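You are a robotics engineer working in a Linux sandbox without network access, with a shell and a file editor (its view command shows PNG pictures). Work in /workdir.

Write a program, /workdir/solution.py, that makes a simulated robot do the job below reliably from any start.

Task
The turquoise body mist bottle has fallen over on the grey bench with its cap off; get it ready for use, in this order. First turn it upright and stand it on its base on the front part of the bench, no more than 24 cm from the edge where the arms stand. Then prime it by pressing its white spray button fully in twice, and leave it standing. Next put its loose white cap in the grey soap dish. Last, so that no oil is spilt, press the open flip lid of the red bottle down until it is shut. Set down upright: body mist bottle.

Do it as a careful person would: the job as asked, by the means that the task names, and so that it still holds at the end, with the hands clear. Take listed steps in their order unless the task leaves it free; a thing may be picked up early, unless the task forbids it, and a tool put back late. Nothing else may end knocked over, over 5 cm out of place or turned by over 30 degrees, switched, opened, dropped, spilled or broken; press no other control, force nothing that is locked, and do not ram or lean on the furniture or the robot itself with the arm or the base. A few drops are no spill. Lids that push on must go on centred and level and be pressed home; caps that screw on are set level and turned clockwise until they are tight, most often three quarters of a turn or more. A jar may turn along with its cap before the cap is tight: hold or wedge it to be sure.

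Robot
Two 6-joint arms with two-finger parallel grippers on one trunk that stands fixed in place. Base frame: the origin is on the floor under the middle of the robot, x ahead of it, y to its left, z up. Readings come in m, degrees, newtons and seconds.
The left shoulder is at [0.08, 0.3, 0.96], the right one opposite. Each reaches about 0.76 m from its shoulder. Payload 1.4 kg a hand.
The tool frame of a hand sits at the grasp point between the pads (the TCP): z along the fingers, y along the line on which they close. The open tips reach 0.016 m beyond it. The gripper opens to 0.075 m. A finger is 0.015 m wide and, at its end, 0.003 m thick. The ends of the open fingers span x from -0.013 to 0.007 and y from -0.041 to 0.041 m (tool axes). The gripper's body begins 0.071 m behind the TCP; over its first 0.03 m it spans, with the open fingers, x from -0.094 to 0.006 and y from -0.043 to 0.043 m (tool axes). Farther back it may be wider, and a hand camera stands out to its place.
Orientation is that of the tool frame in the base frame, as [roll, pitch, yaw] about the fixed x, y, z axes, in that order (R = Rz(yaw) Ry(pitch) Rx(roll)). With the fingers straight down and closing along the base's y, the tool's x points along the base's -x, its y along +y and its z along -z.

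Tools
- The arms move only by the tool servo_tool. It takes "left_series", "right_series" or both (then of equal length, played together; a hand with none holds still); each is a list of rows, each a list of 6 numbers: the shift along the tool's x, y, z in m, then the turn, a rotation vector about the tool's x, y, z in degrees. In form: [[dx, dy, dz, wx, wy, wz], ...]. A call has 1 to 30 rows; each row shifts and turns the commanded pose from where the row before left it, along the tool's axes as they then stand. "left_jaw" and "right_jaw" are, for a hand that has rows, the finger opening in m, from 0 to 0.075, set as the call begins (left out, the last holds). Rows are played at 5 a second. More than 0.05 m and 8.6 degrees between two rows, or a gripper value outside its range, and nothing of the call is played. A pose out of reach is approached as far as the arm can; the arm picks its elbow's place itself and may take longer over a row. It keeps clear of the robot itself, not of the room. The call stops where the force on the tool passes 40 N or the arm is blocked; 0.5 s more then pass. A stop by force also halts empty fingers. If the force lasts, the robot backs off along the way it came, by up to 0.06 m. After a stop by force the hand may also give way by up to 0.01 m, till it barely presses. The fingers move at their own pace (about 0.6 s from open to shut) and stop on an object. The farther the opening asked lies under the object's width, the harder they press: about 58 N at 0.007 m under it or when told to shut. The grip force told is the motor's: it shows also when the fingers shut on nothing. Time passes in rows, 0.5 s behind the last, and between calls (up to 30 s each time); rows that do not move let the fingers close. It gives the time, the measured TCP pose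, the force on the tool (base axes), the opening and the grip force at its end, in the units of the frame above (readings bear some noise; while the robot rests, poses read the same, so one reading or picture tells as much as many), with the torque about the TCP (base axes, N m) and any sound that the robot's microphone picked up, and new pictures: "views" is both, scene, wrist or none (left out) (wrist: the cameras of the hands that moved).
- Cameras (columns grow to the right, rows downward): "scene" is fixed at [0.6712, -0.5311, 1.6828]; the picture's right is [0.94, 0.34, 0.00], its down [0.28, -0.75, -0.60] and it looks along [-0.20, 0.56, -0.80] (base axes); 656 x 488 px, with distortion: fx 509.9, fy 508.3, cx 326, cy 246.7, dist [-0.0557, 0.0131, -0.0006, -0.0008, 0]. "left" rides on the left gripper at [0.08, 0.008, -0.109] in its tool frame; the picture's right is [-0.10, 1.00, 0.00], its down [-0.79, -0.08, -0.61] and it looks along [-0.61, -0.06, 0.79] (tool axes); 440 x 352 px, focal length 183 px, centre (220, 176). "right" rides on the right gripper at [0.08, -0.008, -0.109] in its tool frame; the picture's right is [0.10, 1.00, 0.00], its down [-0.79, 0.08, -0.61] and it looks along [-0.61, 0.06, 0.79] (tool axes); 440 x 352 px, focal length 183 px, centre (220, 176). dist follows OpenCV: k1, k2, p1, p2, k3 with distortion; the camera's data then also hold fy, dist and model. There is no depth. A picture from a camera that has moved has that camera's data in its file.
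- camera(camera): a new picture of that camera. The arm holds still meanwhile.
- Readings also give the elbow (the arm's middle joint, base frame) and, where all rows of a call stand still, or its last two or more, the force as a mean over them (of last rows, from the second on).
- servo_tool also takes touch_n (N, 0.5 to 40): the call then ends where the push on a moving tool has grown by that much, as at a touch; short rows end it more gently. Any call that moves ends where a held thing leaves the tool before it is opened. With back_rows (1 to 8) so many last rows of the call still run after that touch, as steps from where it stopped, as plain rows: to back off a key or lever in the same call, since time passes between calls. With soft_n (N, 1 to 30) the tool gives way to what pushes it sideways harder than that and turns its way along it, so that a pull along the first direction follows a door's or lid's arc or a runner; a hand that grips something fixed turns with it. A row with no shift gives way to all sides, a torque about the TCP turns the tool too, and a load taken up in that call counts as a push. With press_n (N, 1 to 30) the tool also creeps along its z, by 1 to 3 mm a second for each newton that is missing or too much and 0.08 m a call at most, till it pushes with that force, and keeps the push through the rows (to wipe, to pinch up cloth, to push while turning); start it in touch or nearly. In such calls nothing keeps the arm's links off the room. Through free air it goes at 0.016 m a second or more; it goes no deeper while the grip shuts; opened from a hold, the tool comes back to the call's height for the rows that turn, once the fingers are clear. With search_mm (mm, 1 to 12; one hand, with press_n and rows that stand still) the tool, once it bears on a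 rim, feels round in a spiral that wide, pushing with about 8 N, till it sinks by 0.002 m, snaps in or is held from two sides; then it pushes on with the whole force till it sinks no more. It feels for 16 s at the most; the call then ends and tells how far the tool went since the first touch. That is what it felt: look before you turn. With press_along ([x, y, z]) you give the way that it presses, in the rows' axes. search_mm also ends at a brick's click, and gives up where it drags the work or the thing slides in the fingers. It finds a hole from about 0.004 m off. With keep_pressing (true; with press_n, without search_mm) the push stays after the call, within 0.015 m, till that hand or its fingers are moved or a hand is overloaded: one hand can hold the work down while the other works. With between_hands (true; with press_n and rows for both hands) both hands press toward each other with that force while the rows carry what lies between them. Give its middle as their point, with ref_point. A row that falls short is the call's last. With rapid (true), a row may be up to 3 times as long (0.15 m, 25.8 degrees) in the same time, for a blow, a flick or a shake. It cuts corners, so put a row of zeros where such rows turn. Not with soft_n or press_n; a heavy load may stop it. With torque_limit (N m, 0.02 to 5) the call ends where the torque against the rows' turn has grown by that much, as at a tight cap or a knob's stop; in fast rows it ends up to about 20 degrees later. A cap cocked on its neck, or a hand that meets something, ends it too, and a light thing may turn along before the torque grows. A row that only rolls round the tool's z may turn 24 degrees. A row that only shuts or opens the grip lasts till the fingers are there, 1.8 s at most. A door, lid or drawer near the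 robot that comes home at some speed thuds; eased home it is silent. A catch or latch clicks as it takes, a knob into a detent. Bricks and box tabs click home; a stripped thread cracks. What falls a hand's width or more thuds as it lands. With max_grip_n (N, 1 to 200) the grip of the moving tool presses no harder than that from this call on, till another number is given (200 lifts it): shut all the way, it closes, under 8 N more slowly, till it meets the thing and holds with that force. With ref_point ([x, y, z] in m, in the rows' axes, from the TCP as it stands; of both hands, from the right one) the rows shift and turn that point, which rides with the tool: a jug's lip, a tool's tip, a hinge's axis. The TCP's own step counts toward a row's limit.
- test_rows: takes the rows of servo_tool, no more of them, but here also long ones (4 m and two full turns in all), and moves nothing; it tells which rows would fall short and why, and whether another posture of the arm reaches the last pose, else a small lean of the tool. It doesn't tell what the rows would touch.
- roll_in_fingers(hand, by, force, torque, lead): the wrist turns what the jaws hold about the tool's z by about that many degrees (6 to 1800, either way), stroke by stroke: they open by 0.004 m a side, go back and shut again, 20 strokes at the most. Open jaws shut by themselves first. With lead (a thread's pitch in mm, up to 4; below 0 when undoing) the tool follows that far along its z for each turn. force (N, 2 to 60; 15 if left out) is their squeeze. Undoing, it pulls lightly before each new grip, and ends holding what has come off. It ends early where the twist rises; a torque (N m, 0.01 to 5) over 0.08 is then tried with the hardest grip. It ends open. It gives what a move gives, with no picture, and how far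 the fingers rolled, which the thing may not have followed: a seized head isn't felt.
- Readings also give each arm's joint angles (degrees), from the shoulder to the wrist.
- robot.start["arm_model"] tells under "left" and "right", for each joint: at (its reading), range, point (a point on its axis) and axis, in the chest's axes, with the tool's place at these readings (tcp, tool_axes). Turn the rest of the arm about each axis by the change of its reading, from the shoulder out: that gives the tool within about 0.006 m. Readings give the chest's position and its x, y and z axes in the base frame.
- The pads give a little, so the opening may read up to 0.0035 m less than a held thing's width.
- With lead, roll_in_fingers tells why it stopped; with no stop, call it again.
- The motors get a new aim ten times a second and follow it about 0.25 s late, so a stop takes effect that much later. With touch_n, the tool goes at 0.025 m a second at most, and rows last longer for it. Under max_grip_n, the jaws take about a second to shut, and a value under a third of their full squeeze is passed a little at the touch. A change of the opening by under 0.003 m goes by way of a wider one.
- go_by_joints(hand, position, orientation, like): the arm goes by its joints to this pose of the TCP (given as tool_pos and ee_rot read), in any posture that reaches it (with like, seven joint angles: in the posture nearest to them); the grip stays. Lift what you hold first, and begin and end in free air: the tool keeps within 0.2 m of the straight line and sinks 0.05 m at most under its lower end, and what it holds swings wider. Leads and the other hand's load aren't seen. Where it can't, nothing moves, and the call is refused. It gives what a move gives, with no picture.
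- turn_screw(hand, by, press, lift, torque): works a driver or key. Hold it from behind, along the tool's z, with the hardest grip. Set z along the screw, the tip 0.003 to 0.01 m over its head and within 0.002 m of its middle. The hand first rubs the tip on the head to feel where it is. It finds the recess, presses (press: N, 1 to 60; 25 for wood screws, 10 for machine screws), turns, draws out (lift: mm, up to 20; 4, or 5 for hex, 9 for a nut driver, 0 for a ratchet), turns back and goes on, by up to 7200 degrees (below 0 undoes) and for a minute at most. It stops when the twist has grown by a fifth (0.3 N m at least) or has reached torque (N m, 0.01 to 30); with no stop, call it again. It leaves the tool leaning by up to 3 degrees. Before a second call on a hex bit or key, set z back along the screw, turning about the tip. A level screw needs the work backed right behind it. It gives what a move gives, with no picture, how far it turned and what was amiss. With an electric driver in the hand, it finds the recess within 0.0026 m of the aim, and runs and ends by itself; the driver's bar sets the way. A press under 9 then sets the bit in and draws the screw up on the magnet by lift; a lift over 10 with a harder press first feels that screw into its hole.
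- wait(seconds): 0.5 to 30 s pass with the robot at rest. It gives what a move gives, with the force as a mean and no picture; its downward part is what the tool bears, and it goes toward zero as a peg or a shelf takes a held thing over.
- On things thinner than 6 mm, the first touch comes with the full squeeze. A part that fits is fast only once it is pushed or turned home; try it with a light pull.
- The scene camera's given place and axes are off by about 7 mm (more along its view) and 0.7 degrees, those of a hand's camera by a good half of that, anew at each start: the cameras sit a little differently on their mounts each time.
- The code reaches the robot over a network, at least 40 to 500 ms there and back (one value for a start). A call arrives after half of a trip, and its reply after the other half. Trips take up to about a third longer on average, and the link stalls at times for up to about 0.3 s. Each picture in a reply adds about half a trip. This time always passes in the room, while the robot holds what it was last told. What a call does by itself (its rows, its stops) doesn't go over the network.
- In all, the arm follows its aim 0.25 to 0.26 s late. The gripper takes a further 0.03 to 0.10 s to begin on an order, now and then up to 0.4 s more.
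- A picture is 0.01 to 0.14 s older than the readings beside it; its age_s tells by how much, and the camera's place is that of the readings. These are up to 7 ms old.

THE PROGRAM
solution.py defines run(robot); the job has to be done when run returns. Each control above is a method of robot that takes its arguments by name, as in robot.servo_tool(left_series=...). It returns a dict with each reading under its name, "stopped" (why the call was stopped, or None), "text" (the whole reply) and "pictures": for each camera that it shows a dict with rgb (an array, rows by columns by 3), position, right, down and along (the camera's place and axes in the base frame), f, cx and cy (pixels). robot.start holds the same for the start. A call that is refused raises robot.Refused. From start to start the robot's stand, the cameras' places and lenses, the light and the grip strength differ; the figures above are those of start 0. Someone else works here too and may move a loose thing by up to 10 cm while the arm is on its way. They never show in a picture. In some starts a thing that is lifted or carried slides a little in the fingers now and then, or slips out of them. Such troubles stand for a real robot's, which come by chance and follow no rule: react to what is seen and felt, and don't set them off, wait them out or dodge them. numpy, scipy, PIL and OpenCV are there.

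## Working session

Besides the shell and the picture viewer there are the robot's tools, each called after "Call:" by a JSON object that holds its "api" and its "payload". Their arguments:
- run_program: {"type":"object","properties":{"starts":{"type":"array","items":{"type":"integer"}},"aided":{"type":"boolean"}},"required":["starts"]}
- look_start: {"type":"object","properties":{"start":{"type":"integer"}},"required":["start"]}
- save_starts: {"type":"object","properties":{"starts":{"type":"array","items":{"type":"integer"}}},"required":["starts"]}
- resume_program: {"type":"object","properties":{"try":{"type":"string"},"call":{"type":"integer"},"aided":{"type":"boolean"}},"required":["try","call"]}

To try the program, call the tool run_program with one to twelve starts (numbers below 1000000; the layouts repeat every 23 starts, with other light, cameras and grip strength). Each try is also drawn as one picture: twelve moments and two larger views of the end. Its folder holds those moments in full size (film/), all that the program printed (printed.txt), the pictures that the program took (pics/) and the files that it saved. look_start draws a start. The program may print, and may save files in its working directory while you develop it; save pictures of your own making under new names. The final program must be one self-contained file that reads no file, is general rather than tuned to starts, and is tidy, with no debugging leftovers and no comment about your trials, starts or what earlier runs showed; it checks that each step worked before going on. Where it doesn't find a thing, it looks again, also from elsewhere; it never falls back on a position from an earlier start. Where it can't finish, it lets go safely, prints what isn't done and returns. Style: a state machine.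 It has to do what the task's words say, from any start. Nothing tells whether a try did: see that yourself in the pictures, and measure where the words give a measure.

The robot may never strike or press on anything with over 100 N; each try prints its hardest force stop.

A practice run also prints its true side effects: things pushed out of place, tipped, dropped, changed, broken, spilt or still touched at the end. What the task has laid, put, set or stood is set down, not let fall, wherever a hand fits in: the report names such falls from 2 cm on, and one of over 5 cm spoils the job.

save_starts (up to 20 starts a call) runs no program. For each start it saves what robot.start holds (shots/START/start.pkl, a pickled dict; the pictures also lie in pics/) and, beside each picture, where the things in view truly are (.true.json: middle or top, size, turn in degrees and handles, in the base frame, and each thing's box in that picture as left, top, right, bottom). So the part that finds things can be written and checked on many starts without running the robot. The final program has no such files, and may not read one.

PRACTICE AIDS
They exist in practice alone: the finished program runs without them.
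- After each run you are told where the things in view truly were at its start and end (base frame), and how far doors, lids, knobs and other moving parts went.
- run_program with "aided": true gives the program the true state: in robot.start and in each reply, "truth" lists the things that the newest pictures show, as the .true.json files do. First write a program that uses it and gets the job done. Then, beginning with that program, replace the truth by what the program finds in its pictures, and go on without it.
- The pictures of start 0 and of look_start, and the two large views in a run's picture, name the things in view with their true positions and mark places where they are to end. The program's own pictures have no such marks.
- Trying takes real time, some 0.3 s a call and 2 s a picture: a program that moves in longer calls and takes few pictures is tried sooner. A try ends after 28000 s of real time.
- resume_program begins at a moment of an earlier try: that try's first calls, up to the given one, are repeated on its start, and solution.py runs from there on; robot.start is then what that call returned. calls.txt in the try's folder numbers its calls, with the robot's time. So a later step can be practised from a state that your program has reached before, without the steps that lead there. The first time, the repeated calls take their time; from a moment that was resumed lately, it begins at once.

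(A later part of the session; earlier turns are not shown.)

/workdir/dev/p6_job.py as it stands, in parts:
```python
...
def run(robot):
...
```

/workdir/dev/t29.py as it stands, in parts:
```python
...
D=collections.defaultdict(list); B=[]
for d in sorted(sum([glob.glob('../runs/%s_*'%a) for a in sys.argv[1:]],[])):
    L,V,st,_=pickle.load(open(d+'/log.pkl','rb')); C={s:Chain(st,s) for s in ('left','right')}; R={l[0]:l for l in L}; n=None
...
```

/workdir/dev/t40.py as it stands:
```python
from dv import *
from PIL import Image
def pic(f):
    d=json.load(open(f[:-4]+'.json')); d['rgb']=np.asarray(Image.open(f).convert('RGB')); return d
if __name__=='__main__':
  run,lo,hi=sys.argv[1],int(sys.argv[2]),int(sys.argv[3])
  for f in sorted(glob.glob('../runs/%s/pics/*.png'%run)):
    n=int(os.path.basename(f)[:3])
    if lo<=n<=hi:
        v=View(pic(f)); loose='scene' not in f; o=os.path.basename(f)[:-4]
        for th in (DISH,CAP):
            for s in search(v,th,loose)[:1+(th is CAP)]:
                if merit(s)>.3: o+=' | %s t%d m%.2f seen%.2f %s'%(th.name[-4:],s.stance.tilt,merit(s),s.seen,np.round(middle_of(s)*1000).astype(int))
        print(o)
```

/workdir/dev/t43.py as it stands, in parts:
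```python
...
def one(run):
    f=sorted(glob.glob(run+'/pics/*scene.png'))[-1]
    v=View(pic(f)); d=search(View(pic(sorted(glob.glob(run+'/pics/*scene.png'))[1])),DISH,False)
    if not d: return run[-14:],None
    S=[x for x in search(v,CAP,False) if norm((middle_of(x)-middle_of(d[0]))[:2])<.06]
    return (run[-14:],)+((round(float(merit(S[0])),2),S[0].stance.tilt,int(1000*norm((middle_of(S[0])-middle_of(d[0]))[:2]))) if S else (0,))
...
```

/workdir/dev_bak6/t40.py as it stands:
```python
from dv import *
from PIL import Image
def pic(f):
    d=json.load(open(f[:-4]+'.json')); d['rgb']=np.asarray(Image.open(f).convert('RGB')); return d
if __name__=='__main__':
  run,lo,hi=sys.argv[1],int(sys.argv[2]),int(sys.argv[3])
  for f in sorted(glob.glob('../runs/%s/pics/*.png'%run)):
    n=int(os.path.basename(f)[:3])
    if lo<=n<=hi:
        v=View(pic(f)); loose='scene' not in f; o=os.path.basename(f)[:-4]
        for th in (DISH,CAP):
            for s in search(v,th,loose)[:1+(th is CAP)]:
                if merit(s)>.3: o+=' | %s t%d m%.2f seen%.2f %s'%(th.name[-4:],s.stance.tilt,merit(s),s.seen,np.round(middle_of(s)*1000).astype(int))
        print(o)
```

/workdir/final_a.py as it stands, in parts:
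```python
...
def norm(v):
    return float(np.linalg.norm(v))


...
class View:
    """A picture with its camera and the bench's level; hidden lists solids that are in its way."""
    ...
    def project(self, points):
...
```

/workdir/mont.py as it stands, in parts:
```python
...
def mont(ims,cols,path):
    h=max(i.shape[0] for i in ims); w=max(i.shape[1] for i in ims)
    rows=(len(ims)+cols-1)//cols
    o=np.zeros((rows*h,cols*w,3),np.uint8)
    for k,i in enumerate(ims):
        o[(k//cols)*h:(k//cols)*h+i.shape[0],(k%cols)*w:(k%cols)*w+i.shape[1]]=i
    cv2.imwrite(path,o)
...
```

Call:
{"api": "run_program", "payload": {"starts": [115000,115852,116704,117556,118408,119260,120112,120964,121816,122668,123520,124372], "aided": false}}

```text
start 115000: the program ran to its end; ended at 235 s after 106 calls; force stops 0; side effects: none; picture: runs/045_start115000/film.png
truly, at the start (base frame, m): body mist bottle middle [0.549, 0.18, 0.872], turned -90.0 degrees; bench front top [0.598, -0.05, 0.85], turned -180.0 degrees; body mist spray button middle [0.456, 0.18, 0.872], slid to -0.0 (shut 0.0, open 0.005); spray cap middle [0.57, -0.16, 0.874], turned -180.0 degrees; soap dish middle [0.67, -0.25, 0.862], turned -180.0 degrees; hair oil flip lid middle [0.67, -0.047, 1.031], turned to 60.0 degrees (shut 0.0, open 150.0); soap sliver middle [0.67, -0.25, 0.863], turned -174.0 degrees; hair oil bottle middle [0.67, -0.06, 0.932], turned 0.0 degrees; top bench drawer middle [0.727, 0.452, 0.729], slid to -0.0 (shut 0.0, open 0.475); rolled towel middle [0.619, -0.385, 0.513], turned -87.0 degrees
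truly, at the end (base frame, m): body mist bottle middle [0.538, 0.275, 0.931], turned 10.0 degrees; bench front top [0.598, -0.05, 0.85], turned -180.0 degrees; body mist spray button middle [0.538, 0.275, 1.024], slid to -0.0 (shut 0.0, open 0.005); spray cap middle [0.676, -0.249, 0.89], turned 169.0 degrees; soap dish middle [0.67, -0.25, 0.862], turned 180.0 degrees; hair oil flip lid middle [0.67, -0.06, 1.02], turned to -0.0 degrees (shut 0.0, open 150.0); soap sliver middle [0.672, -0.25, 0.863], turned -174.0 degrees; hair oil bottle middle [0.67, -0.06, 0.932], turned 0.0 degrees
truly, parts that move: body mist spray button slides from 0 (shut) to 5 (open) mm: -0 at the start, -0 to 5 on the way, -0 at the end; hair oil flip lid turns from 0 (shut) to 150 (open) degrees: 60 at the start, -0 to 60 on the way, -0 at the end; top bench drawer slides from 0 (shut) to 475 (open) mm: -0 at the start, -0 to -0 on the way, -0 at the end; second bench drawer slides from 0 (shut) to 475 (open) mm: 0 at the start, 0 to 0 on the way, 0 at the end; conditioner pump slides from 0 (shut) to 14 (open) mm: -0 at the start, -0 to -0 on the way, -0 at the end; left bench cupboard door turns from 0 (shut) to 108 (open) degrees: 0 at the start, 0 to 0 on the way, 0 at the end
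The job is done.

start 115852: the program ran to its end; ended at 266 s after 110 calls; force stops 0; side effects: none; picture: runs/045_start115852/film.png
truly, at the start (base frame, m): body mist bottle middle [0.599, 0.23, 0.872], turned -90.0 degrees; bench front top [0.648, 0.0, 0.85], turned -180.0 degrees; body mist spray button middle [0.506, 0.23, 0.872], slid to -0.0 (shut 0.0, open 0.005); spray cap middle [0.62, -0.11, 0.874], turned -180.0 degrees; soap dish middle [0.72, -0.2, 0.862], turned -180.0 degrees; hair oil flip lid middle [0.72, 0.003, 1.031], turned to 60.0 degrees (shut 0.0, open 150.0); soap sliver middle [0.72, -0.2, 0.863], turned -174.0 degrees; hair oil bottle middle [0.72, -0.01, 0.932], turned 0.0 degrees
truly, at the end (base frame, m): body mist bottle middle [0.591, 0.268, 0.931], turned 11.0 degrees; bench front top [0.648, 0.0, 0.85], turned -180.0 degrees; body mist spray button middle [0.591, 0.268, 1.024], slid to -0.0 (shut 0.0, open 0.005); spray cap middle [0.721, -0.171, 0.885], turned -160.0 degrees; soap dish middle [0.72, -0.2, 0.862], turned -180.0 degrees; hair oil flip lid middle [0.72, -0.01, 1.02], turned to -0.0 degrees (shut 0.0, open 150.0); soap sliver middle [0.724, -0.2, 0.863], turned -172.0 degrees
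truly, parts that move: body mist spray button slides from 0 (shut) to 5 (open) mm: -0 at the start, -0 to 5 on the way, -0 at the end; hair oil flip lid turns from 0 (shut) to 150 (open) degrees: 60 at the start, -0 to 60 on the way, -0 at the end; top bench drawer slides from 0 (shut) to 475 (open) mm: -0 at the start, -0 to -0 on the way, -0 at the end; second bench drawer slides from 0 (shut) to 475 (open) mm: 0 at the start, 0 to 0 on the way, 0 at the end; conditioner pump slides from 0 (shut) to 14 (open) mm: -0 at the start, -0 to -0 on the way, -0 at the end; left bench cupboard door turns from 0 (shut) to 108 (open) degrees: 0 at the start, 0 to 0 on the way, 0 at the end
The job is done.

start 116704: the program ran to its end; ended at 244 s after 107 calls; force stops 0; side effects: none; picture: runs/045_start116704/film.png
truly, at the start (base frame, m): body mist bottle middle [0.549, 0.23, 0.872], turned -90.0 degrees; bench front top [0.598, 0.0, 0.85], turned -180.0 degrees; body mist spray button middle [0.456, 0.23, 0.872], slid to -0.0 (shut 0.0, open 0.005); spray cap middle [0.57, -0.11, 0.874], turned -180.0 degrees; soap dish middle [0.67, -0.2, 0.862], turned -180.0 degrees; hair oil flip lid middle [0.67, 0.003, 1.031], turned to 60.0 degrees (shut 0.0, open 150.0); soap sliver middle [0.67, -0.2, 0.863], turned -174.0 degrees; hair oil bottle middle [0.67, -0.01, 0.932], turned 0.0 degrees; top bench drawer middle [0.727, 0.502, 0.729], slid to -0.0 (shut 0.0, open 0.475)
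truly, at the end (base frame, m): body mist bottle middle [0.537, 0.271, 0.931], turned -160.0 degrees; bench front top [0.598, 0.0, 0.85], turned -180.0 degrees; body mist spray button middle [0.537, 0.271, 1.024], slid to -0.0 (shut 0.0, open 0.005); spray cap middle [0.675, -0.195, 0.89], turned 170.0 degrees; soap dish middle [0.67, -0.2, 0.862], turned 180.0 degrees; hair oil flip lid middle [0.67, -0.01, 1.02], turned to -0.0 degrees (shut 0.0, open 150.0); soap sliver middle [0.674, -0.199, 0.863], turned -174.0 degrees
truly, parts that move: body mist spray button slides from 0 (shut) to 5 (open) mm: -0 at the start, -0 to 5 on the way, -0 at the end; hair oil flip lid turns from 0 (shut) to 150 (open) degrees: 60 at the start, -0 to 60 on the way, -0 at the end; top bench drawer slides from 0 (shut) to 475 (open) mm: -0 at the start, -0 to -0 on the way, -0 at the end; left bench cupboard door turns from 0 (shut) to 108 (open) degrees: 0 at the start, 0 to 0 on the way, 0 at the end; second bench drawer slides from 0 (shut) to 475 (open) mm: 0 at the start, 0 to 0 on the way, 0 at the end; conditioner pump slides from 0 (shut) to 14 (open) mm: -0 at the start, -0 to -0 on the way, -0 at the end
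The job is done.

start 117556: the program ran to its end; ended at 246 s after 105 calls; force stops 0; side effects: none; picture: runs/045_start117556/film.png
truly, at the start (base frame, m): body mist bottle middle [0.549, 0.18, 0.872], turned -90.0 degrees; bench front top [0.598, -0.05, 0.85], turned -180.0 degrees; body mist spray button middle [0.456, 0.18, 0.872], slid to -0.0 (shut 0.0, open 0.005); spray cap middle [0.57, -0.16, 0.874], turned -180.0 degrees; soap dish middle [0.67, -0.25, 0.862], turned -180.0 degrees; hair oil flip lid middle [0.67, -0.047, 1.031], turned to 60.0 degrees (shut 0.0, open 150.0); soap sliver middle [0.67, -0.25, 0.863], turned -174.0 degrees; hair oil bottle middle [0.67, -0.06, 0.932], turned 0.0 degrees; top bench drawer middle [0.727, 0.452, 0.729], slid to -0.0 (shut 0.0, open 0.475)
truly, at the end (base frame, m): body mist bottle middle [0.545, 0.269, 0.931], turned 12.0 degrees; bench front top [0.598, -0.05, 0.85], turned -180.0 degrees; body mist spray button middle [0.545, 0.269, 1.024], slid to -0.0 (shut 0.0, open 0.005); spray cap middle [0.677, -0.251, 0.89], turned 170.0 degrees; soap dish middle [0.67, -0.25, 0.862], turned 180.0 degrees; hair oil flip lid middle [0.67, -0.06, 1.02], turned to -0.0 degrees (shut 0.0, open 150.0); soap sliver middle [0.674, -0.25, 0.863], turned -174.0 degrees; hair oil bottle middle [0.67, -0.06, 0.932], turned 0.0 degrees
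truly, parts that move: body mist spray button slides from 0 (shut) to 5 (open) mm: -0 at the start, -0 to 5 on the way, -0 at the end; hair oil flip lid turns from 0 (shut) to 150 (open) degrees: 60 at the start, -0 to 60 on the way, -0 at the end; top bench drawer slides from 0 (shut) to 475 (open) mm: -0 at the start, -0 to -0 on the way, -0 at the end; second bench drawer slides from 0 (shut) to 475 (open) mm: 0 at the start, 0 to 0 on the way, 0 at the end; conditioner pump slides from 0 (shut) to 14 (open) mm: -0 at the start, -0 to -0 on the way, -0 at the end; left bench cupboard door turns from 0 (shut) to 108 (open) degrees: 0 at the start, 0 to 0 on the way, 0 at the end
The job is done.

start 118408: the program ran to its end; ended at 306 s after 130 calls; force stops 0; side effects: none; picture: runs/045_start118408/film.png
truly, at the start (base frame, m): body mist bottle middle [0.599, 0.23, 0.872], turned -90.0 degrees; bench front top [0.648, 0.0, 0.85], turned -180.0 degrees; body mist spray button middle [0.506, 0.23, 0.872], slid to -0.0 (shut 0.0, open 0.005); spray cap middle [0.62, -0.11, 0.874], turned -180.0 degrees; soap dish middle [0.72, -0.2, 0.862], turned -180.0 degrees; hair oil flip lid middle [0.72, 0.003, 1.031], turned to 60.0 degrees (shut 0.0, open 150.0); soap sliver middle [0.72, -0.2, 0.863], turned -174.0 degrees; hair oil bottle middle [0.72, -0.01, 0.932], turned 0.0 degrees
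truly, at the end (base frame, m): body mist bottle middle [0.594, 0.299, 0.931], turned 176.0 degrees; bench front top [0.648, 0.0, 0.85], turned -180.0 degrees; body mist spray button middle [0.594, 0.299, 1.024], slid to -0.0 (shut 0.0, open 0.005); spray cap middle [0.72, -0.194, 0.89], turned -177.0 degrees; soap dish middle [0.72, -0.2, 0.862], turned 180.0 degrees; hair oil flip lid middle [0.72, -0.01, 1.02], turned to -0.0 degrees (shut 0.0, open 150.0); soap sliver middle [0.723, -0.199, 0.863], turned -174.0 degrees
truly, parts that move: body mist spray button slides from 0 (shut) to 5 (open) mm: -0 at the start, -0 to 5 on the way, -0 at the end; hair oil flip lid turns from 0 (shut) to 150 (open) degrees: 60 at the start, -0 to 60 on the way, -0 at the end; top bench drawer slides from 0 (shut) to 475 (open) mm: -0 at the start, -0 to -0 on the way, -0 at the end; second bench drawer slides from 0 (shut) to 475 (open) mm: 0 at the start, 0 to 0 on the way, 0 at the end; conditioner pump slides from 0 (shut) to 14 (open) mm: -0 at the start, -0 to -0 on the way, -0 at the end
prime: the fingers missed the spray button
The job is done.

start 119260: the program ran to its end; ended at 245 s after 109 calls; force stops 0; side effects: none; picture: runs/045_start119260/film.png
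truly, at the start (base frame, m): body mist bottle middle [0.549, 0.23, 0.872], turned -90.0 degrees; bench front top [0.598, 0.0, 0.85], turned -180.0 degrees; body mist spray button middle [0.456, 0.23, 0.872], slid to -0.0 (shut 0.0, open 0.005); spray cap middle [0.57, -0.11, 0.874], turned -180.0 degrees; soap dish middle [0.67, -0.2, 0.862], turned -180.0 degrees; hair oil flip lid middle [0.67, 0.003, 1.031], turned to 60.0 degrees (shut 0.0, open 150.0); soap sliver middle [0.67, -0.2, 0.863], turned -174.0 degrees; hair oil bottle middle [0.67, -0.01, 0.932], turned 0.0 degrees; top bench drawer middle [0.727, 0.502, 0.729], slid to -0.0 (shut 0.0, open 0.475)
truly, at the end (base frame, m): body mist bottle middle [0.54, 0.264, 0.931], turned 11.0 degrees; bench front top [0.598, 0.0, 0.85], turned -180.0 degrees; body mist spray button middle [0.54, 0.264, 1.024], slid to -0.0 (shut 0.0, open 0.005); spray cap middle [0.679, -0.198, 0.89], turned 179.0 degrees; soap dish middle [0.67, -0.2, 0.862], turned 180.0 degrees; hair oil flip lid middle [0.67, -0.01, 1.02], turned to -0.0 degrees (shut 0.0, open 150.0); soap sliver middle [0.675, -0.199, 0.863], turned -174.0 degrees
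truly, parts that move: body mist spray button slides from 0 (shut) to 5 (open) mm: -0 at the start, -0 to 5 on the way, -0 at the end; hair oil flip lid turns from 0 (shut) to 150 (open) degrees: 60 at the start, -0 to 60 on the way, -0 at the end; top bench drawer slides from 0 (shut) to 475 (open) mm: -0 at the start, -0 to -0 on the way, -0 at the end; second bench drawer slides from 0 (shut) to 475 (open) mm: 0 at the start, 0 to 0 on the way, 0 at the end; conditioner pump slides from 0 (shut) to 14 (open) mm: -0 at the start, -0 to -0 on the way, -0 at the end
The job is done.

start 120112: the program ran to its end; ended at 225 s after 107 calls; force stops 0; side effects: none; picture: runs/045_start120112/film.png
truly, at the start (base frame, m): body mist bottle middle [0.549, 0.18, 0.872], turned -90.0 degrees; bench front top [0.598, -0.05, 0.85], turned -180.0 degrees; body mist spray button middle [0.456, 0.18, 0.872], slid to -0.0 (shut 0.0, open 0.005); spray cap middle [0.57, -0.16, 0.874], turned -180.0 degrees; soap dish middle [0.67, -0.25, 0.862], turned -180.0 degrees; hair oil flip lid middle [0.67, -0.047, 1.031], turned to 60.0 degrees (shut 0.0, open 150.0); soap sliver middle [0.67, -0.25, 0.863], turned -174.0 degrees; hair oil bottle middle [0.67, -0.06, 0.932], turned 0.0 degrees; top bench drawer middle [0.727, 0.452, 0.729], slid to -0.0 (shut 0.0, open 0.475); rolled towel middle [0.619, -0.385, 0.513], turned -87.0 degrees
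truly, at the end (base frame, m): body mist bottle middle [0.546, 0.328, 0.931], turned 150.0 degrees; bench front top [0.598, -0.05, 0.85], turned -180.0 degrees; body mist spray button middle [0.546, 0.328, 1.024], slid to -0.0 (shut 0.0, open 0.005); spray cap middle [0.675, -0.246, 0.89], turned -180.0 degrees; soap dish middle [0.67, -0.25, 0.862], turned -180.0 degrees; hair oil flip lid middle [0.67, -0.06, 1.02], turned to -0.0 degrees (shut 0.0, open 150.0); soap sliver middle [0.674, -0.25, 0.863], turned -174.0 degrees; hair oil bottle middle [0.67, -0.06, 0.932], turned 0.0 degrees
truly, parts that move: body mist spray button slides from 0 (shut) to 5 (open) mm: -0 at the start, -0 to 5 on the way, -0 at the end; hair oil flip lid turns from 0 (shut) to 150 (open) degrees: 60 at the start, -0 to 60 on the way, -0 at the end; top bench drawer slides from 0 (shut) to 475 (open) mm: -0 at the start, -0 to -0 on the way, -0 at the end; second bench drawer slides from 0 (shut) to 475 (open) mm: 0 at the start, 0 to 0 on the way, 0 at the end; conditioner pump slides from 0 (shut) to 14 (open) mm: -0 at the start, -0 to -0 on the way, -0 at the end
The job is done.

start 120964: the program ran to its end; ended at 251 s after 108 calls; force stops 0; side effects: none; picture: runs/045_start120964/film.png
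truly, at the start (base frame, m): body mist bottle middle [0.599, 0.23, 0.872], turned -90.0 degrees; bench front top [0.648, 0.0, 0.85], turned -180.0 degrees; body mist spray button middle [0.506, 0.23, 0.872], slid to -0.0 (shut 0.0, open 0.005); spray cap middle [0.62, -0.11, 0.874], turned -180.0 degrees; soap dish middle [0.72, -0.2, 0.862], turned -180.0 degrees; hair oil flip lid middle [0.72, 0.003, 1.031], turned to 60.0 degrees (shut 0.0, open 150.0); soap sliver middle [0.72, -0.2, 0.863], turned -174.0 degrees; hair oil bottle middle [0.72, -0.01, 0.932], turned 0.0 degrees
truly, at the end (base frame, m): body mist bottle middle [0.589, 0.361, 0.931], turned 72.0 degrees; bench front top [0.648, 0.0, 0.85], turned -180.0 degrees; body mist spray button middle [0.589, 0.361, 1.024], slid to -0.0 (shut 0.0, open 0.005); spray cap middle [0.728, -0.171, 0.885], turned 166.0 degrees; soap dish middle [0.72, -0.2, 0.862], turned 180.0 degrees; hair oil flip lid middle [0.72, -0.01, 1.02], turned to -0.0 degrees (shut 0.0, open 150.0); soap sliver middle [0.72, -0.2, 0.863], turned -173.0 degrees
truly, parts that move: body mist spray button slides from 0 (shut) to 5 (open) mm: -0 at the start, -0 to 5 on the way, -0 at the end; hair oil flip lid turns from 0 (shut) to 150 (open) degrees: 60 at the start, -0 to 60 on the way, -0 at the end; top bench drawer slides from 0 (shut) to 475 (open) mm: -0 at the start, -0 to -0 on the way, -0 at the end; second bench drawer slides from 0 (shut) to 475 (open) mm: 0 at the start, 0 to 0 on the way, 0 at the end; conditioner pump slides from 0 (shut) to 14 (open) mm: -0 at the start, -0 to -0 on the way, -0 at the end; left bench cupboard door turns from 0 (shut) to 108 (open) degrees: 0 at the start, 0 to 0 on the way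, 0 at the end
The job is done.

start 121816: the program ran to its end; ended at 232 s after 108 calls; force stops 0; side effects: none; picture: runs/045_start121816/film.png
truly, at the start (base frame, m): body mist bottle middle [0.549, 0.23, 0.872], turned -90.0 degrees; bench front top [0.598, 0.0, 0.85], turned -180.0 degrees; body mist spray button middle [0.456, 0.23, 0.872], slid to -0.0 (shut 0.0, open 0.005); spray cap middle [0.57, -0.11, 0.874], turned -180.0 degrees; soap dish middle [0.67, -0.2, 0.862], turned -180.0 degrees; hair oil flip lid middle [0.67, 0.003, 1.031], turned to 60.0 degrees (shut 0.0, open 150.0); soap sliver middle [0.67, -0.2, 0.863], turned -174.0 degrees; hair oil bottle middle [0.67, -0.01, 0.932], turned 0.0 degrees; top bench drawer middle [0.727, 0.502, 0.729], slid to -0.0 (shut 0.0, open 0.475)
truly, at the end (base frame, m): body mist bottle middle [0.542, 0.27, 0.931], turned 11.0 degrees; bench front top [0.598, 0.0, 0.85], turned -180.0 degrees; body mist spray button middle [0.542, 0.27, 1.024], slid to -0.0 (shut 0.0, open 0.005); spray cap middle [0.673, -0.196, 0.89], turned 169.0 degrees; soap dish middle [0.67, -0.2, 0.862], turned 180.0 degrees; hair oil flip lid middle [0.67, -0.01, 1.02], turned to -0.0 degrees (shut 0.0, open 150.0); soap sliver middle [0.673, -0.2, 0.863], turned -174.0 degrees
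truly, parts that move: body mist spray button slides from 0 (shut) to 5 (open) mm: -0 at the start, -0 to 5 on the way, -0 at the end; hair oil flip lid turns from 0 (shut) to 150 (open) degrees: 60 at the start, -0 to 60 on the way, -0 at the end; top bench drawer slides from 0 (shut) to 475 (open) mm: -0 at the start, -0 to -0 on the way, -0 at the end; second bench drawer slides from 0 (shut) to 475 (open) mm: 0 at the start, 0 to 0 on the way, 0 at the end; conditioner pump slides from 0 (shut) to 14 (open) mm: -0 at the start, -0 to -0 on the way, -0 at the end; left bench cupboard door turns from 0 (shut) to 108 (open) degrees: 0 at the start, 0 to 0 on the way, 0 at the end
The job is done.

start 122668: the program ran to its end; ended at 261 s after 105 calls; force stops 0; side effects: none; picture: runs/045_start122668/film.png
truly, at the start (base frame, m): body mist bottle middle [0.549, 0.18, 0.872], turned -90.0 degrees; bench front top [0.598, -0.05, 0.85], turned -180.0 degrees; body mist spray button middle [0.456, 0.18, 0.872], slid to -0.0 (shut 0.0, open 0.005); spray cap middle [0.57, -0.16, 0.874], turned -180.0 degrees; soap dish middle [0.67, -0.25, 0.862], turned -180.0 degrees; hair oil flip lid middle [0.67, -0.047, 1.031], turned to 60.0 degrees (shut 0.0, open 150.0); soap sliver middle [0.67, -0.25, 0.863], turned -174.0 degrees; hair oil bottle middle [0.67, -0.06, 0.932], turned 0.0 degrees; top bench drawer middle [0.727, 0.452, 0.729], slid to -0.0 (shut 0.0, open 0.475); rolled towel middle [0.619, -0.385, 0.513], turned -87.0 degrees
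truly, at the end (base frame, m): body mist bottle middle [0.54, 0.266, 0.931], turned 11.0 degrees; bench front top [0.598, -0.05, 0.85], turned -180.0 degrees; body mist spray button middle [0.54, 0.266, 1.024], slid to -0.0 (shut 0.0, open 0.005); spray cap middle [0.673, -0.247, 0.89], turned -180.0 degrees; soap dish middle [0.67, -0.25, 0.862], turned -180.0 degrees; hair oil flip lid middle [0.67, -0.06, 1.02], turned to -0.0 degrees (shut 0.0, open 150.0); soap sliver middle [0.673, -0.25, 0.863], turned -174.0 degrees; hair oil bottle middle [0.67, -0.06, 0.932], turned 0.0 degrees
truly, parts that move: body mist spray button slides from 0 (shut) to 5 (open) mm: -0 at the start, -0 to 5 on the way, -0 at the end; hair oil flip lid turns from 0 (shut) to 150 (open) degrees: 60 at the start, -0 to 60 on the way, -0 at the end; top bench drawer slides from 0 (shut) to 475 (open) mm: -0 at the start, -0 to -0 on the way, -0 at the end; second bench drawer slides from 0 (shut) to 475 (open) mm: 0 at the start, 0 to 0 on the way, 0 at the end; conditioner pump slides from 0 (shut) to 14 (open) mm: -0 at the start, -0 to -0 on the way, -0 at the end
The job is done.

start 123520: the program ran to its end; ended at 233 s after 108 calls; force stops 0; side effects: none; picture: runs/045_start123520/film.png
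truly, at the start (base frame, m): body mist bottle middle [0.599, 0.23, 0.872], turned -90.0 degrees; bench front top [0.648, 0.0, 0.85], turned -180.0 degrees; body mist spray button middle [0.506, 0.23, 0.872], slid to -0.0 (shut 0.0, open 0.005); spray cap middle [0.62, -0.11, 0.874], turned -180.0 degrees; soap dish middle [0.72, -0.2, 0.862], turned -180.0 degrees; hair oil flip lid middle [0.72, 0.003, 1.031], turned to 60.0 degrees (shut 0.0, open 150.0); soap sliver middle [0.72, -0.2, 0.863], turned -174.0 degrees; hair oil bottle middle [0.72, -0.01, 0.932], turned 0.0 degrees
truly, at the end (base frame, m): body mist bottle middle [0.591, 0.272, 0.931], turned 12.0 degrees; bench front top [0.648, 0.0, 0.85], turned -180.0 degrees; body mist spray button middle [0.591, 0.272, 1.024], slid to -0.0 (shut 0.0, open 0.005); spray cap middle [0.724, -0.195, 0.89], turned 179.0 degrees; soap dish middle [0.72, -0.2, 0.862], turned -180.0 degrees; hair oil flip lid middle [0.72, -0.01, 1.02], turned to -0.0 degrees (shut 0.0, open 150.0); soap sliver middle [0.723, -0.199, 0.863], turned -174.0 degrees
truly, parts that move: body mist spray button slides from 0 (shut) to 5 (open) mm: -0 at the start, -0 to 5 on the way, -0 at the end; hair oil flip lid turns from 0 (shut) to 150 (open) degrees: 60 at the start, -0 to 60 on the way, -0 at the end; top bench drawer slides from 0 (shut) to 475 (open) mm: -0 at the start, -0 to -0 on the way, -0 at the end; second bench drawer slides from 0 (shut) to 475 (open) mm: 0 at the start, 0 to 0 on the way, 0 at the end; conditioner pump slides from 0 (shut) to 14 (open) mm: -0 at the start, -0 to -0 on the way, -0 at the end; left bench cupboard door turns from 0 (shut) to 108 (open) degrees: 0 at the start, 0 to 0 on the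 way, 0 at the end
The job is done.

start 124372: the program ran to its end; ended at 237 s after 107 calls; force stops 0; side effects: none; picture: runs/045_start124372/film.png
truly, at the start (base frame, m): body mist bottle middle [0.549, 0.23, 0.872], turned -90.0 degrees; bench front top [0.598, 0.0, 0.85], turned -180.0 degrees; body mist spray button middle [0.456, 0.23, 0.872], slid to -0.0 (shut 0.0, open 0.005); spray cap middle [0.57, -0.11, 0.874], turned -180.0 degrees; soap dish middle [0.67, -0.2, 0.862], turned -180.0 degrees; hair oil flip lid middle [0.67, 0.003, 1.031], turned to 60.0 degrees (shut 0.0, open 150.0); soap sliver middle [0.67, -0.2, 0.863], turned -174.0 degrees; hair oil bottle middle [0.67, -0.01, 0.932], turned 0.0 degrees; top bench drawer middle [0.727, 0.502, 0.729], slid to -0.0 (shut 0.0, open 0.475)
truly, at the end (base frame, m): body mist bottle middle [0.543, 0.275, 0.931], turned 10.0 degrees; bench front top [0.598, 0.0, 0.85], turned -180.0 degrees; body mist spray button middle [0.543, 0.275, 1.024], slid to -0.0 (shut 0.0, open 0.005); spray cap middle [0.681, -0.199, 0.89], turned 169.0 degrees; soap dish middle [0.67, -0.2, 0.862], turned 180.0 degrees; hair oil flip lid middle [0.67, -0.01, 1.02], turned to -0.0 degrees (shut 0.0, open 150.0); soap sliver middle [0.674, -0.199, 0.863], turned -174.0 degrees
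truly, parts that move: body mist spray button slides from 0 (shut) to 5 (open) mm: -0 at the start, -0 to 5 on the way, -0 at the end; hair oil flip lid turns from 0 (shut) to 150 (open) degrees: 60 at the start, -0 to 60 on the way, -0 at the end; top bench drawer slides from 0 (shut) to 475 (open) mm: -0 at the start, -0 to -0 on the way, -0 at the end; second bench drawer slides from 0 (shut) to 475 (open) mm: 0 at the start, 0 to 0 on the way, 0 at the end; conditioner pump slides from 0 (shut) to 14 (open) mm: -0 at the start, -0 to -0 on the way, -0 at the end; left bench cupboard door turns from 0 (shut) to 108 (open) degrees: 0 at the start, 0 to 0 on the way, 0 at the end
The job is done.
```

View /workdir/runs/045_start118408/film.png

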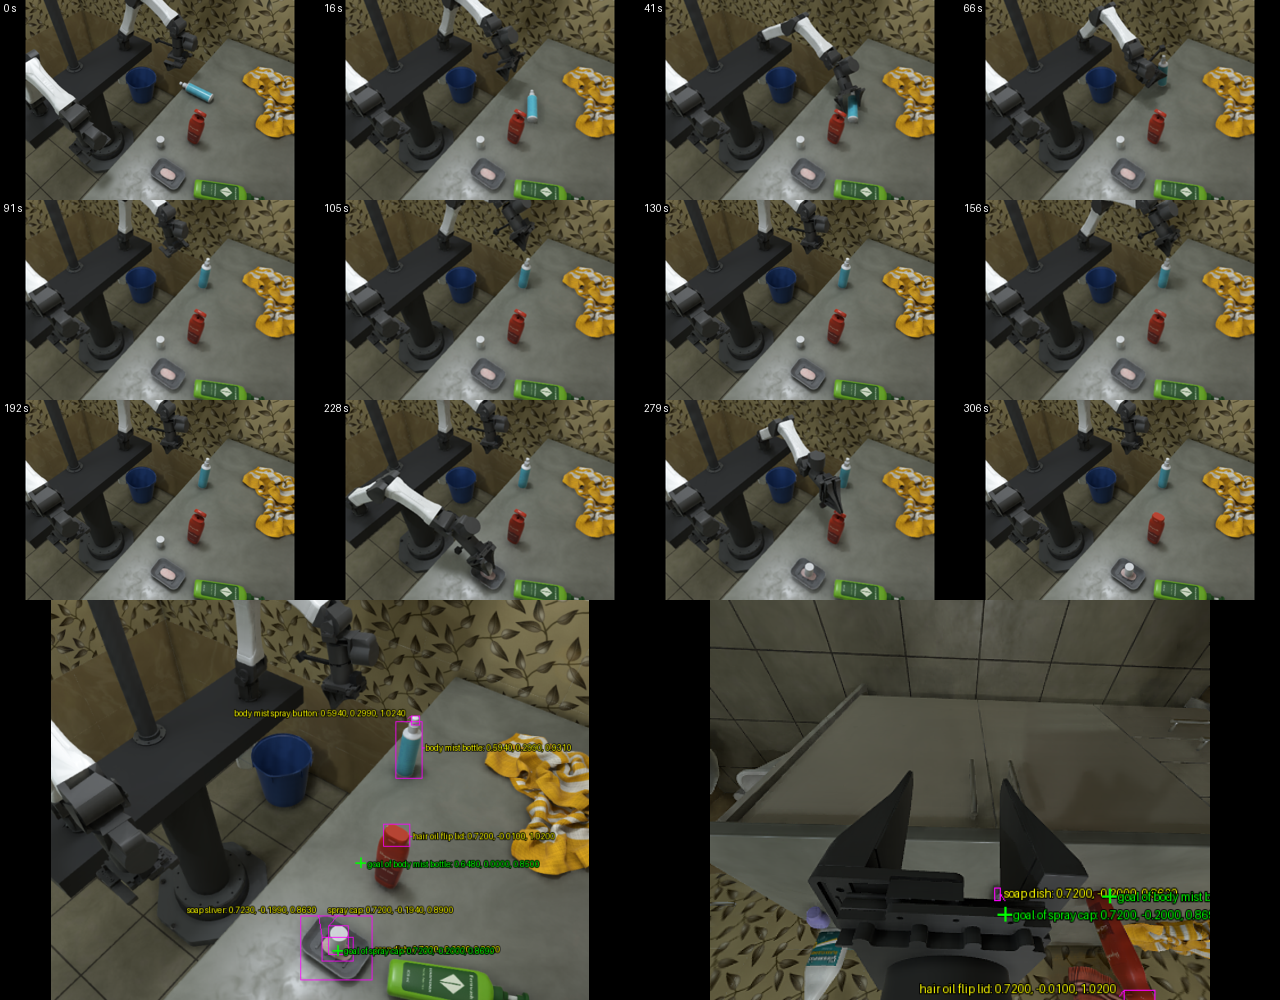

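```bash
cd /workdir && ls runs/045_start118408/pics/*.png | xargs -n1 basename | tr '\n' ' '; echo; sed -n 28,80p runs/045_start118408/calls.txt | tr '\n' ';'; echo; for r in 115852 120964; do ls runs/045_start$r/pics/*.png | xargs -n1 basename | tr '\n' ' '; echo; done; cat mont.py; ls runs/045_start115852/film
```

```text
000_left.png 000_right.png 000_scene.png 006_scene.png 009_left.png 010_scene.png 013_left.png 017_left.png 028_left.png 040_left.png 047_scene.png 050_left.png 054_left.png 057_left.png 069_scene.png 071_left.png 075_left.png 077_left.png 090_left.png 103_scene.png 105_right.png 109_right.png 115_right.png 130_scene.png 133_left.png 137_left.png 139_left.png 143_left.png 146_left.png 148_left.png 150_left.png 157_left.png 160_scene.png 
28 76.2 s servo_tool;29 77.9 s servo_tool;30 78.1 s camera;31 80.5 s servo_tool;32 84.0 s servo_tool;33 90.8 s servo_tool;34 94.1 s servo_tool;35 94.3 s camera;36 100.0 s servo_tool;37 100.2 s camera;38 103.1 s servo_tool;39 105.4 s servo_tool;40 105.6 s camera;41 107.7 s servo_tool;42 110.2 s servo_tool;43 110.4 s camera;44 112.7 s servo_tool;45 115.0 s servo_tool;46 116.5 s servo_tool;47 118.2 s servo_tool;48 119.5 s servo_tool;49 122.1 s servo_tool;50 125.2 s servo_tool;51 130.1 s servo_tool;52 130.3 s camera;53 136.0 s servo_tool;54 136.2 s camera;55 139.3 s servo_tool;56 141.6 s servo_tool;57 141.8 s camera;58 144.9 s servo_tool;59 145.1 s camera;60 147.5 s servo_tool;61 150.8 s servo_tool;62 154.2 s servo_tool;63 156.5 s servo_tool;64 158.0 s servo_tool;65 159.5 s servo_tool;66 162.6 s servo_tool;67 164.1 s servo_tool;68 166.4 s servo_tool;69 166.6 s camera;70 168.9 s servo_tool;71 172.0 s servo_tool;72 174.3 s servo_tool;73 175.8 s servo_tool;74 177.3 s servo_tool;75 180.2 s servo_tool;76 181.9 s servo_tool;77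 184.0 s servo_tool;78 187.0 s servo_tool;79 191.9 s servo_tool;80 192.1 s camera;
000_left.png 000_right.png 000_scene.png 006_scene.png 009_left.png 013_left.png 021_left.png 034_left.png 041_scene.png 044_left.png 048_left.png 050_left.png 061_left.png 075_scene.png 077_right.png 081_right.png 087_right.png 103_scene.png 107_left.png 110_left.png 114_left.png 118_left.png 120_left.png 123_left.png 125_left.png 127_left.png 134_left.png 138_scene.png 
000_left.png 000_right.png 000_scene.png 006_scene.png 009_left.png 010_scene.png 013_left.png 016_left.png 023_left.png 037_left.png 044_scene.png 047_left.png 051_left.png 053_left.png 064_left.png 077_scene.png 080_right.png 083_right.png 090_right.png 103_scene.png 107_left.png 110_left.png 112_left.png 118_left.png 120_left.png 123_left.png 125_left.png 127_left.png 134_left.png 138_scene.png 
import sys,cv2,numpy as np
def mont(ims,cols,path):
    h=max(i.shape[0] for i in ims); w=max(i.shape[1] for i in ims)
    rows=(len(ims)+cols-1)//cols
    o=np.zeros((rows*h,cols*w,3),np.uint8)
    for k,i in enumerate(ims):
        o[(k//cols)*h:(k//cols)*h+i.shape[0],(k%cols)*w:(k%cols)*w+i.shape[1]]=i
    cv2.imwrite(path,o)
if __name__=='__main__':
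    ims=[]
    for p in sys.argv[3:]:
        i=cv2.imread(p); cv2.putText(i,p[-28:],(3,12),0,0.4,(0,255,255),1); ims.append(i)
    mont(ims,int(sys.argv[2]),sys.argv[1])
00_0s.png
01_16s.png
02_40s.png
03_58s.png
04_81s.png
05_99s.png
06_127s.png
07_149s.png
08_181s.png
09_213s.png
10_251s.png
11_266s.png
```

```bash
cd /workdir/dev && cat > t45.py <<'E'
from t40 import *
def crop(f,p,h=40,size=330):
    v=View(pic(f)); c=v.project(np.array(p,float)); k=size/2/h
    M=np.array([[k,0,size/2-k*c[0]],[0,k,size/2-k*c[1]]])
    im=cv2.warpAffine((255*np.clip(v.rgb[...,::-1]/255,0,1)**.7).astype(np.uint8),M,(size,size),flags=cv2.INTER_CUBIC)
    cv2.putText(im,f[-28:].replace('/pics',''),(3,12),0,.4,(0,255,255),1); return im
R='../runs/045_start%s/pics/%s.png'
ims=[crop(R%(115852,'138_scene'),[.72,-.2,.87],55),crop(R%(120964,'138_scene'),[.72,-.2,.87],55),crop(R%(115852,'087_right'),[.72,-.2,.87],90),crop(R%(120964,'090_right'),[.72,-.2,.87],90)]
ims+=[crop(R%(118408,n),[.594,.299,1.0],80) for n in ('054_left','057_left','077_left','090_left')]
mont(ims,4,'/workdir/check.png')
E
python3 t45.py
```

```text
(no output)
```

View /workdir/check.png

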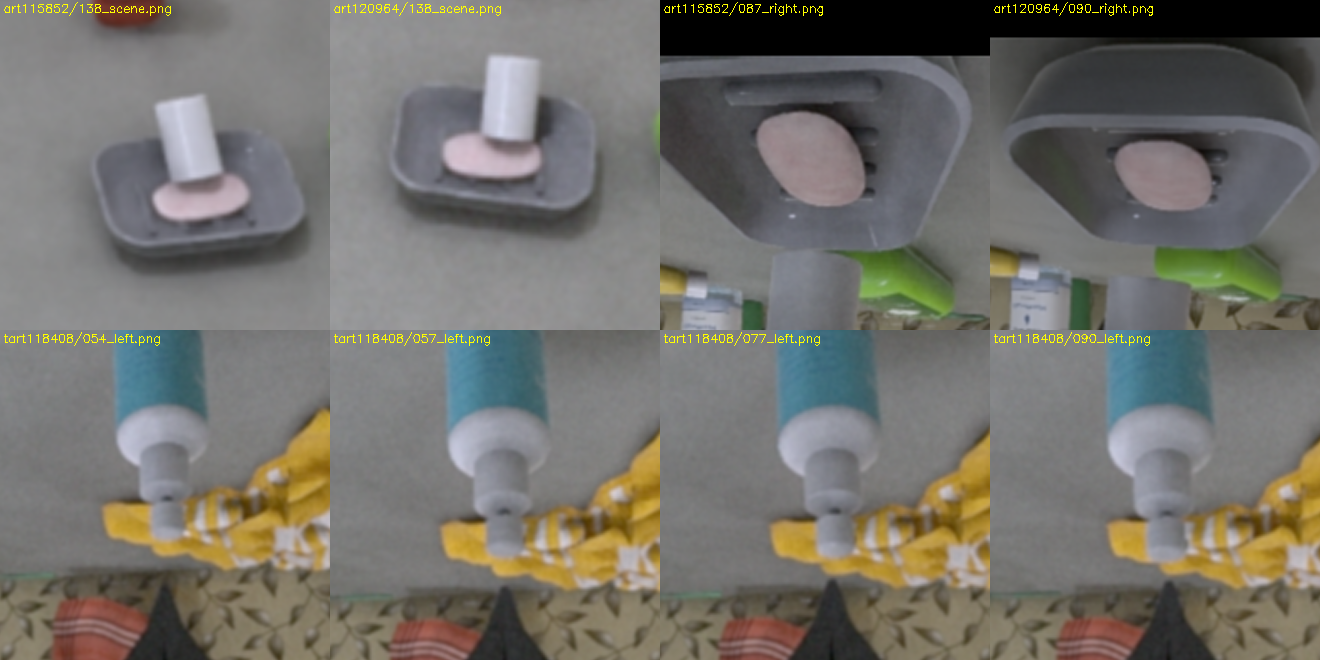

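```bash
cd /workdir/dev && cat > t46.py <<'E'
from t40 import *
from multiprocessing import Pool
def one(run):
    S=sorted(glob.glob(run+'/pics/*scene.png')); v=View(pic(S[-1]))
    n=int(run.split('start')[1]); lay=(n%23)%3
    p=np.array([[.67,-.25,.875],[.72,-.2,.875],[.67,-.2,.875]][lay])
    c=v.project(p); h=.085*v.focal[0]/norm(p-v.frame.p); size=160; k=size/2/h
    M=np.array([[k,0,size/2-k*c[0]],[0,k,size/2-k*c[1]]])
    im=cv2.warpAffine((255*np.clip(v.rgb[...,::-1]/255,0,1)**.7).astype(np.uint8),M,(size,size),flags=cv2.INTER_CUBIC)
    cv2.putText(im,'%d L%d'%(n,lay),(3,12),0,.4,(0,255,255),1); return im
if __name__=='__main__':
    runs=[r for a in sys.argv[2:] for r in sorted(glob.glob('../runs/%s_*'%a))]
    mont([one(r) for r in runs],8,sys.argv[1])
E
python3 t46.py /workdir/caps.png 040 041 042 045; grep -n "def dish_goals" -A22 p5_plan.py; grep -n "def relax" -A22 p4_arm.py; grep -n "def lower" -A28 p4_arm.py
```

```text
292:def dish_goals(_arm, room):
293-    """Poses of the cap on the soap, standing or lying as it was found."""
294-    cap, dish = room.things[CAP.name], room.things[DISH.name]
295-    rest = dish.pose.at([0, 0, SOAP_TOP])
296-    turns = [axes(spin) @ cap.pose.R for spin in range(0, 360, 10)]
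297-    if is_upright(cap):
298-        return [(0.0, Pose(rest, R)) for R in turns]
299-    return [(2 * abs(R[:, 2] @ dish.pose.R[:, 0]),
300-             Pose(rest + CAP_RADIUS * UP - R[:, 2] * CAP_HEIGHT / 2, R)) for R in turns]
301-
302-
303-def plan_pick(arms, sighting, choices, room):
304-    """The best way to take a thing to the first of these kinds of goals that can be reached.
305-
306-    Some reach is kept spare, since a goal may turn out to be farther than it was seen.
307-    """
308-    thing, pose = sighting.thing, levelled(sighting)
309-    sighting = sighting._replace(pose=pose)
310-    for goals_for, spare, manner in [*product(choices, (0.025, 0.008), (SQUARE, ASKEW)),
311-                                     *product(choices, [0.008], [BY_THE_NECK])]:
312-        options = [(*grip, arm) for arm in arms for grip in grips(arm, sighting, room, manner)]
313-        goals = {arm: [(cost, goal.shifted(spare * heading(arm.azimuth_to(goal.p))))
314-                       for cost, goal in goals_for(arm, room)] for arm in arms}
317:    def relax(self):
318-        """Stop pressing on what the hand has met."""
319-        self.goal = self.q
320-        self.play([self.q + self.bias] * 2)
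321-
322-    def lower(self, most, step):
323-        """Go down in short steps until the hand stays behind; tell whether it did."""
324-        start = self.pose
325-        for depth in np.arange(step, most, step):
326-            self.glide(start.shifted(-depth * UP), free=False)
327-            if self.pose.p[2] - (start.p[2] - depth) > 1.6 * step:
328-                return True
329-        return False
330-
331-    def push(self, rest, forces):
332-        """Lead the joints beyond their aim at rest, for these forces; tell where the tips are."""
333-        self.play([rest + self.chain.lead(rest, force) for force in [*forces, forces[-1]]])
334-        return self.pose.at(FINGERTIP)
322:    def lower(self, most, step):
323-        """Go down in short steps until the hand stays behind; tell whether it did."""
324-        start = self.pose
325-        for depth in np.arange(step, most, step):
326-            self.glide(start.shifted(-depth * UP), free=False)
327-            if self.pose.p[2] - (start.p[2] - depth) > 1.6 * step:
328-                return True
329-        return False
330-
331-    def push(self, rest, forces):
332-        """Lead the joints beyond their aim at rest, for these forces; tell where the tips are."""
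333-        self.play([rest + self.chain.lead(rest, force) for force in [*forces, forces[-1]]])
334-        return self.pose.at(FINGERTIP)
```

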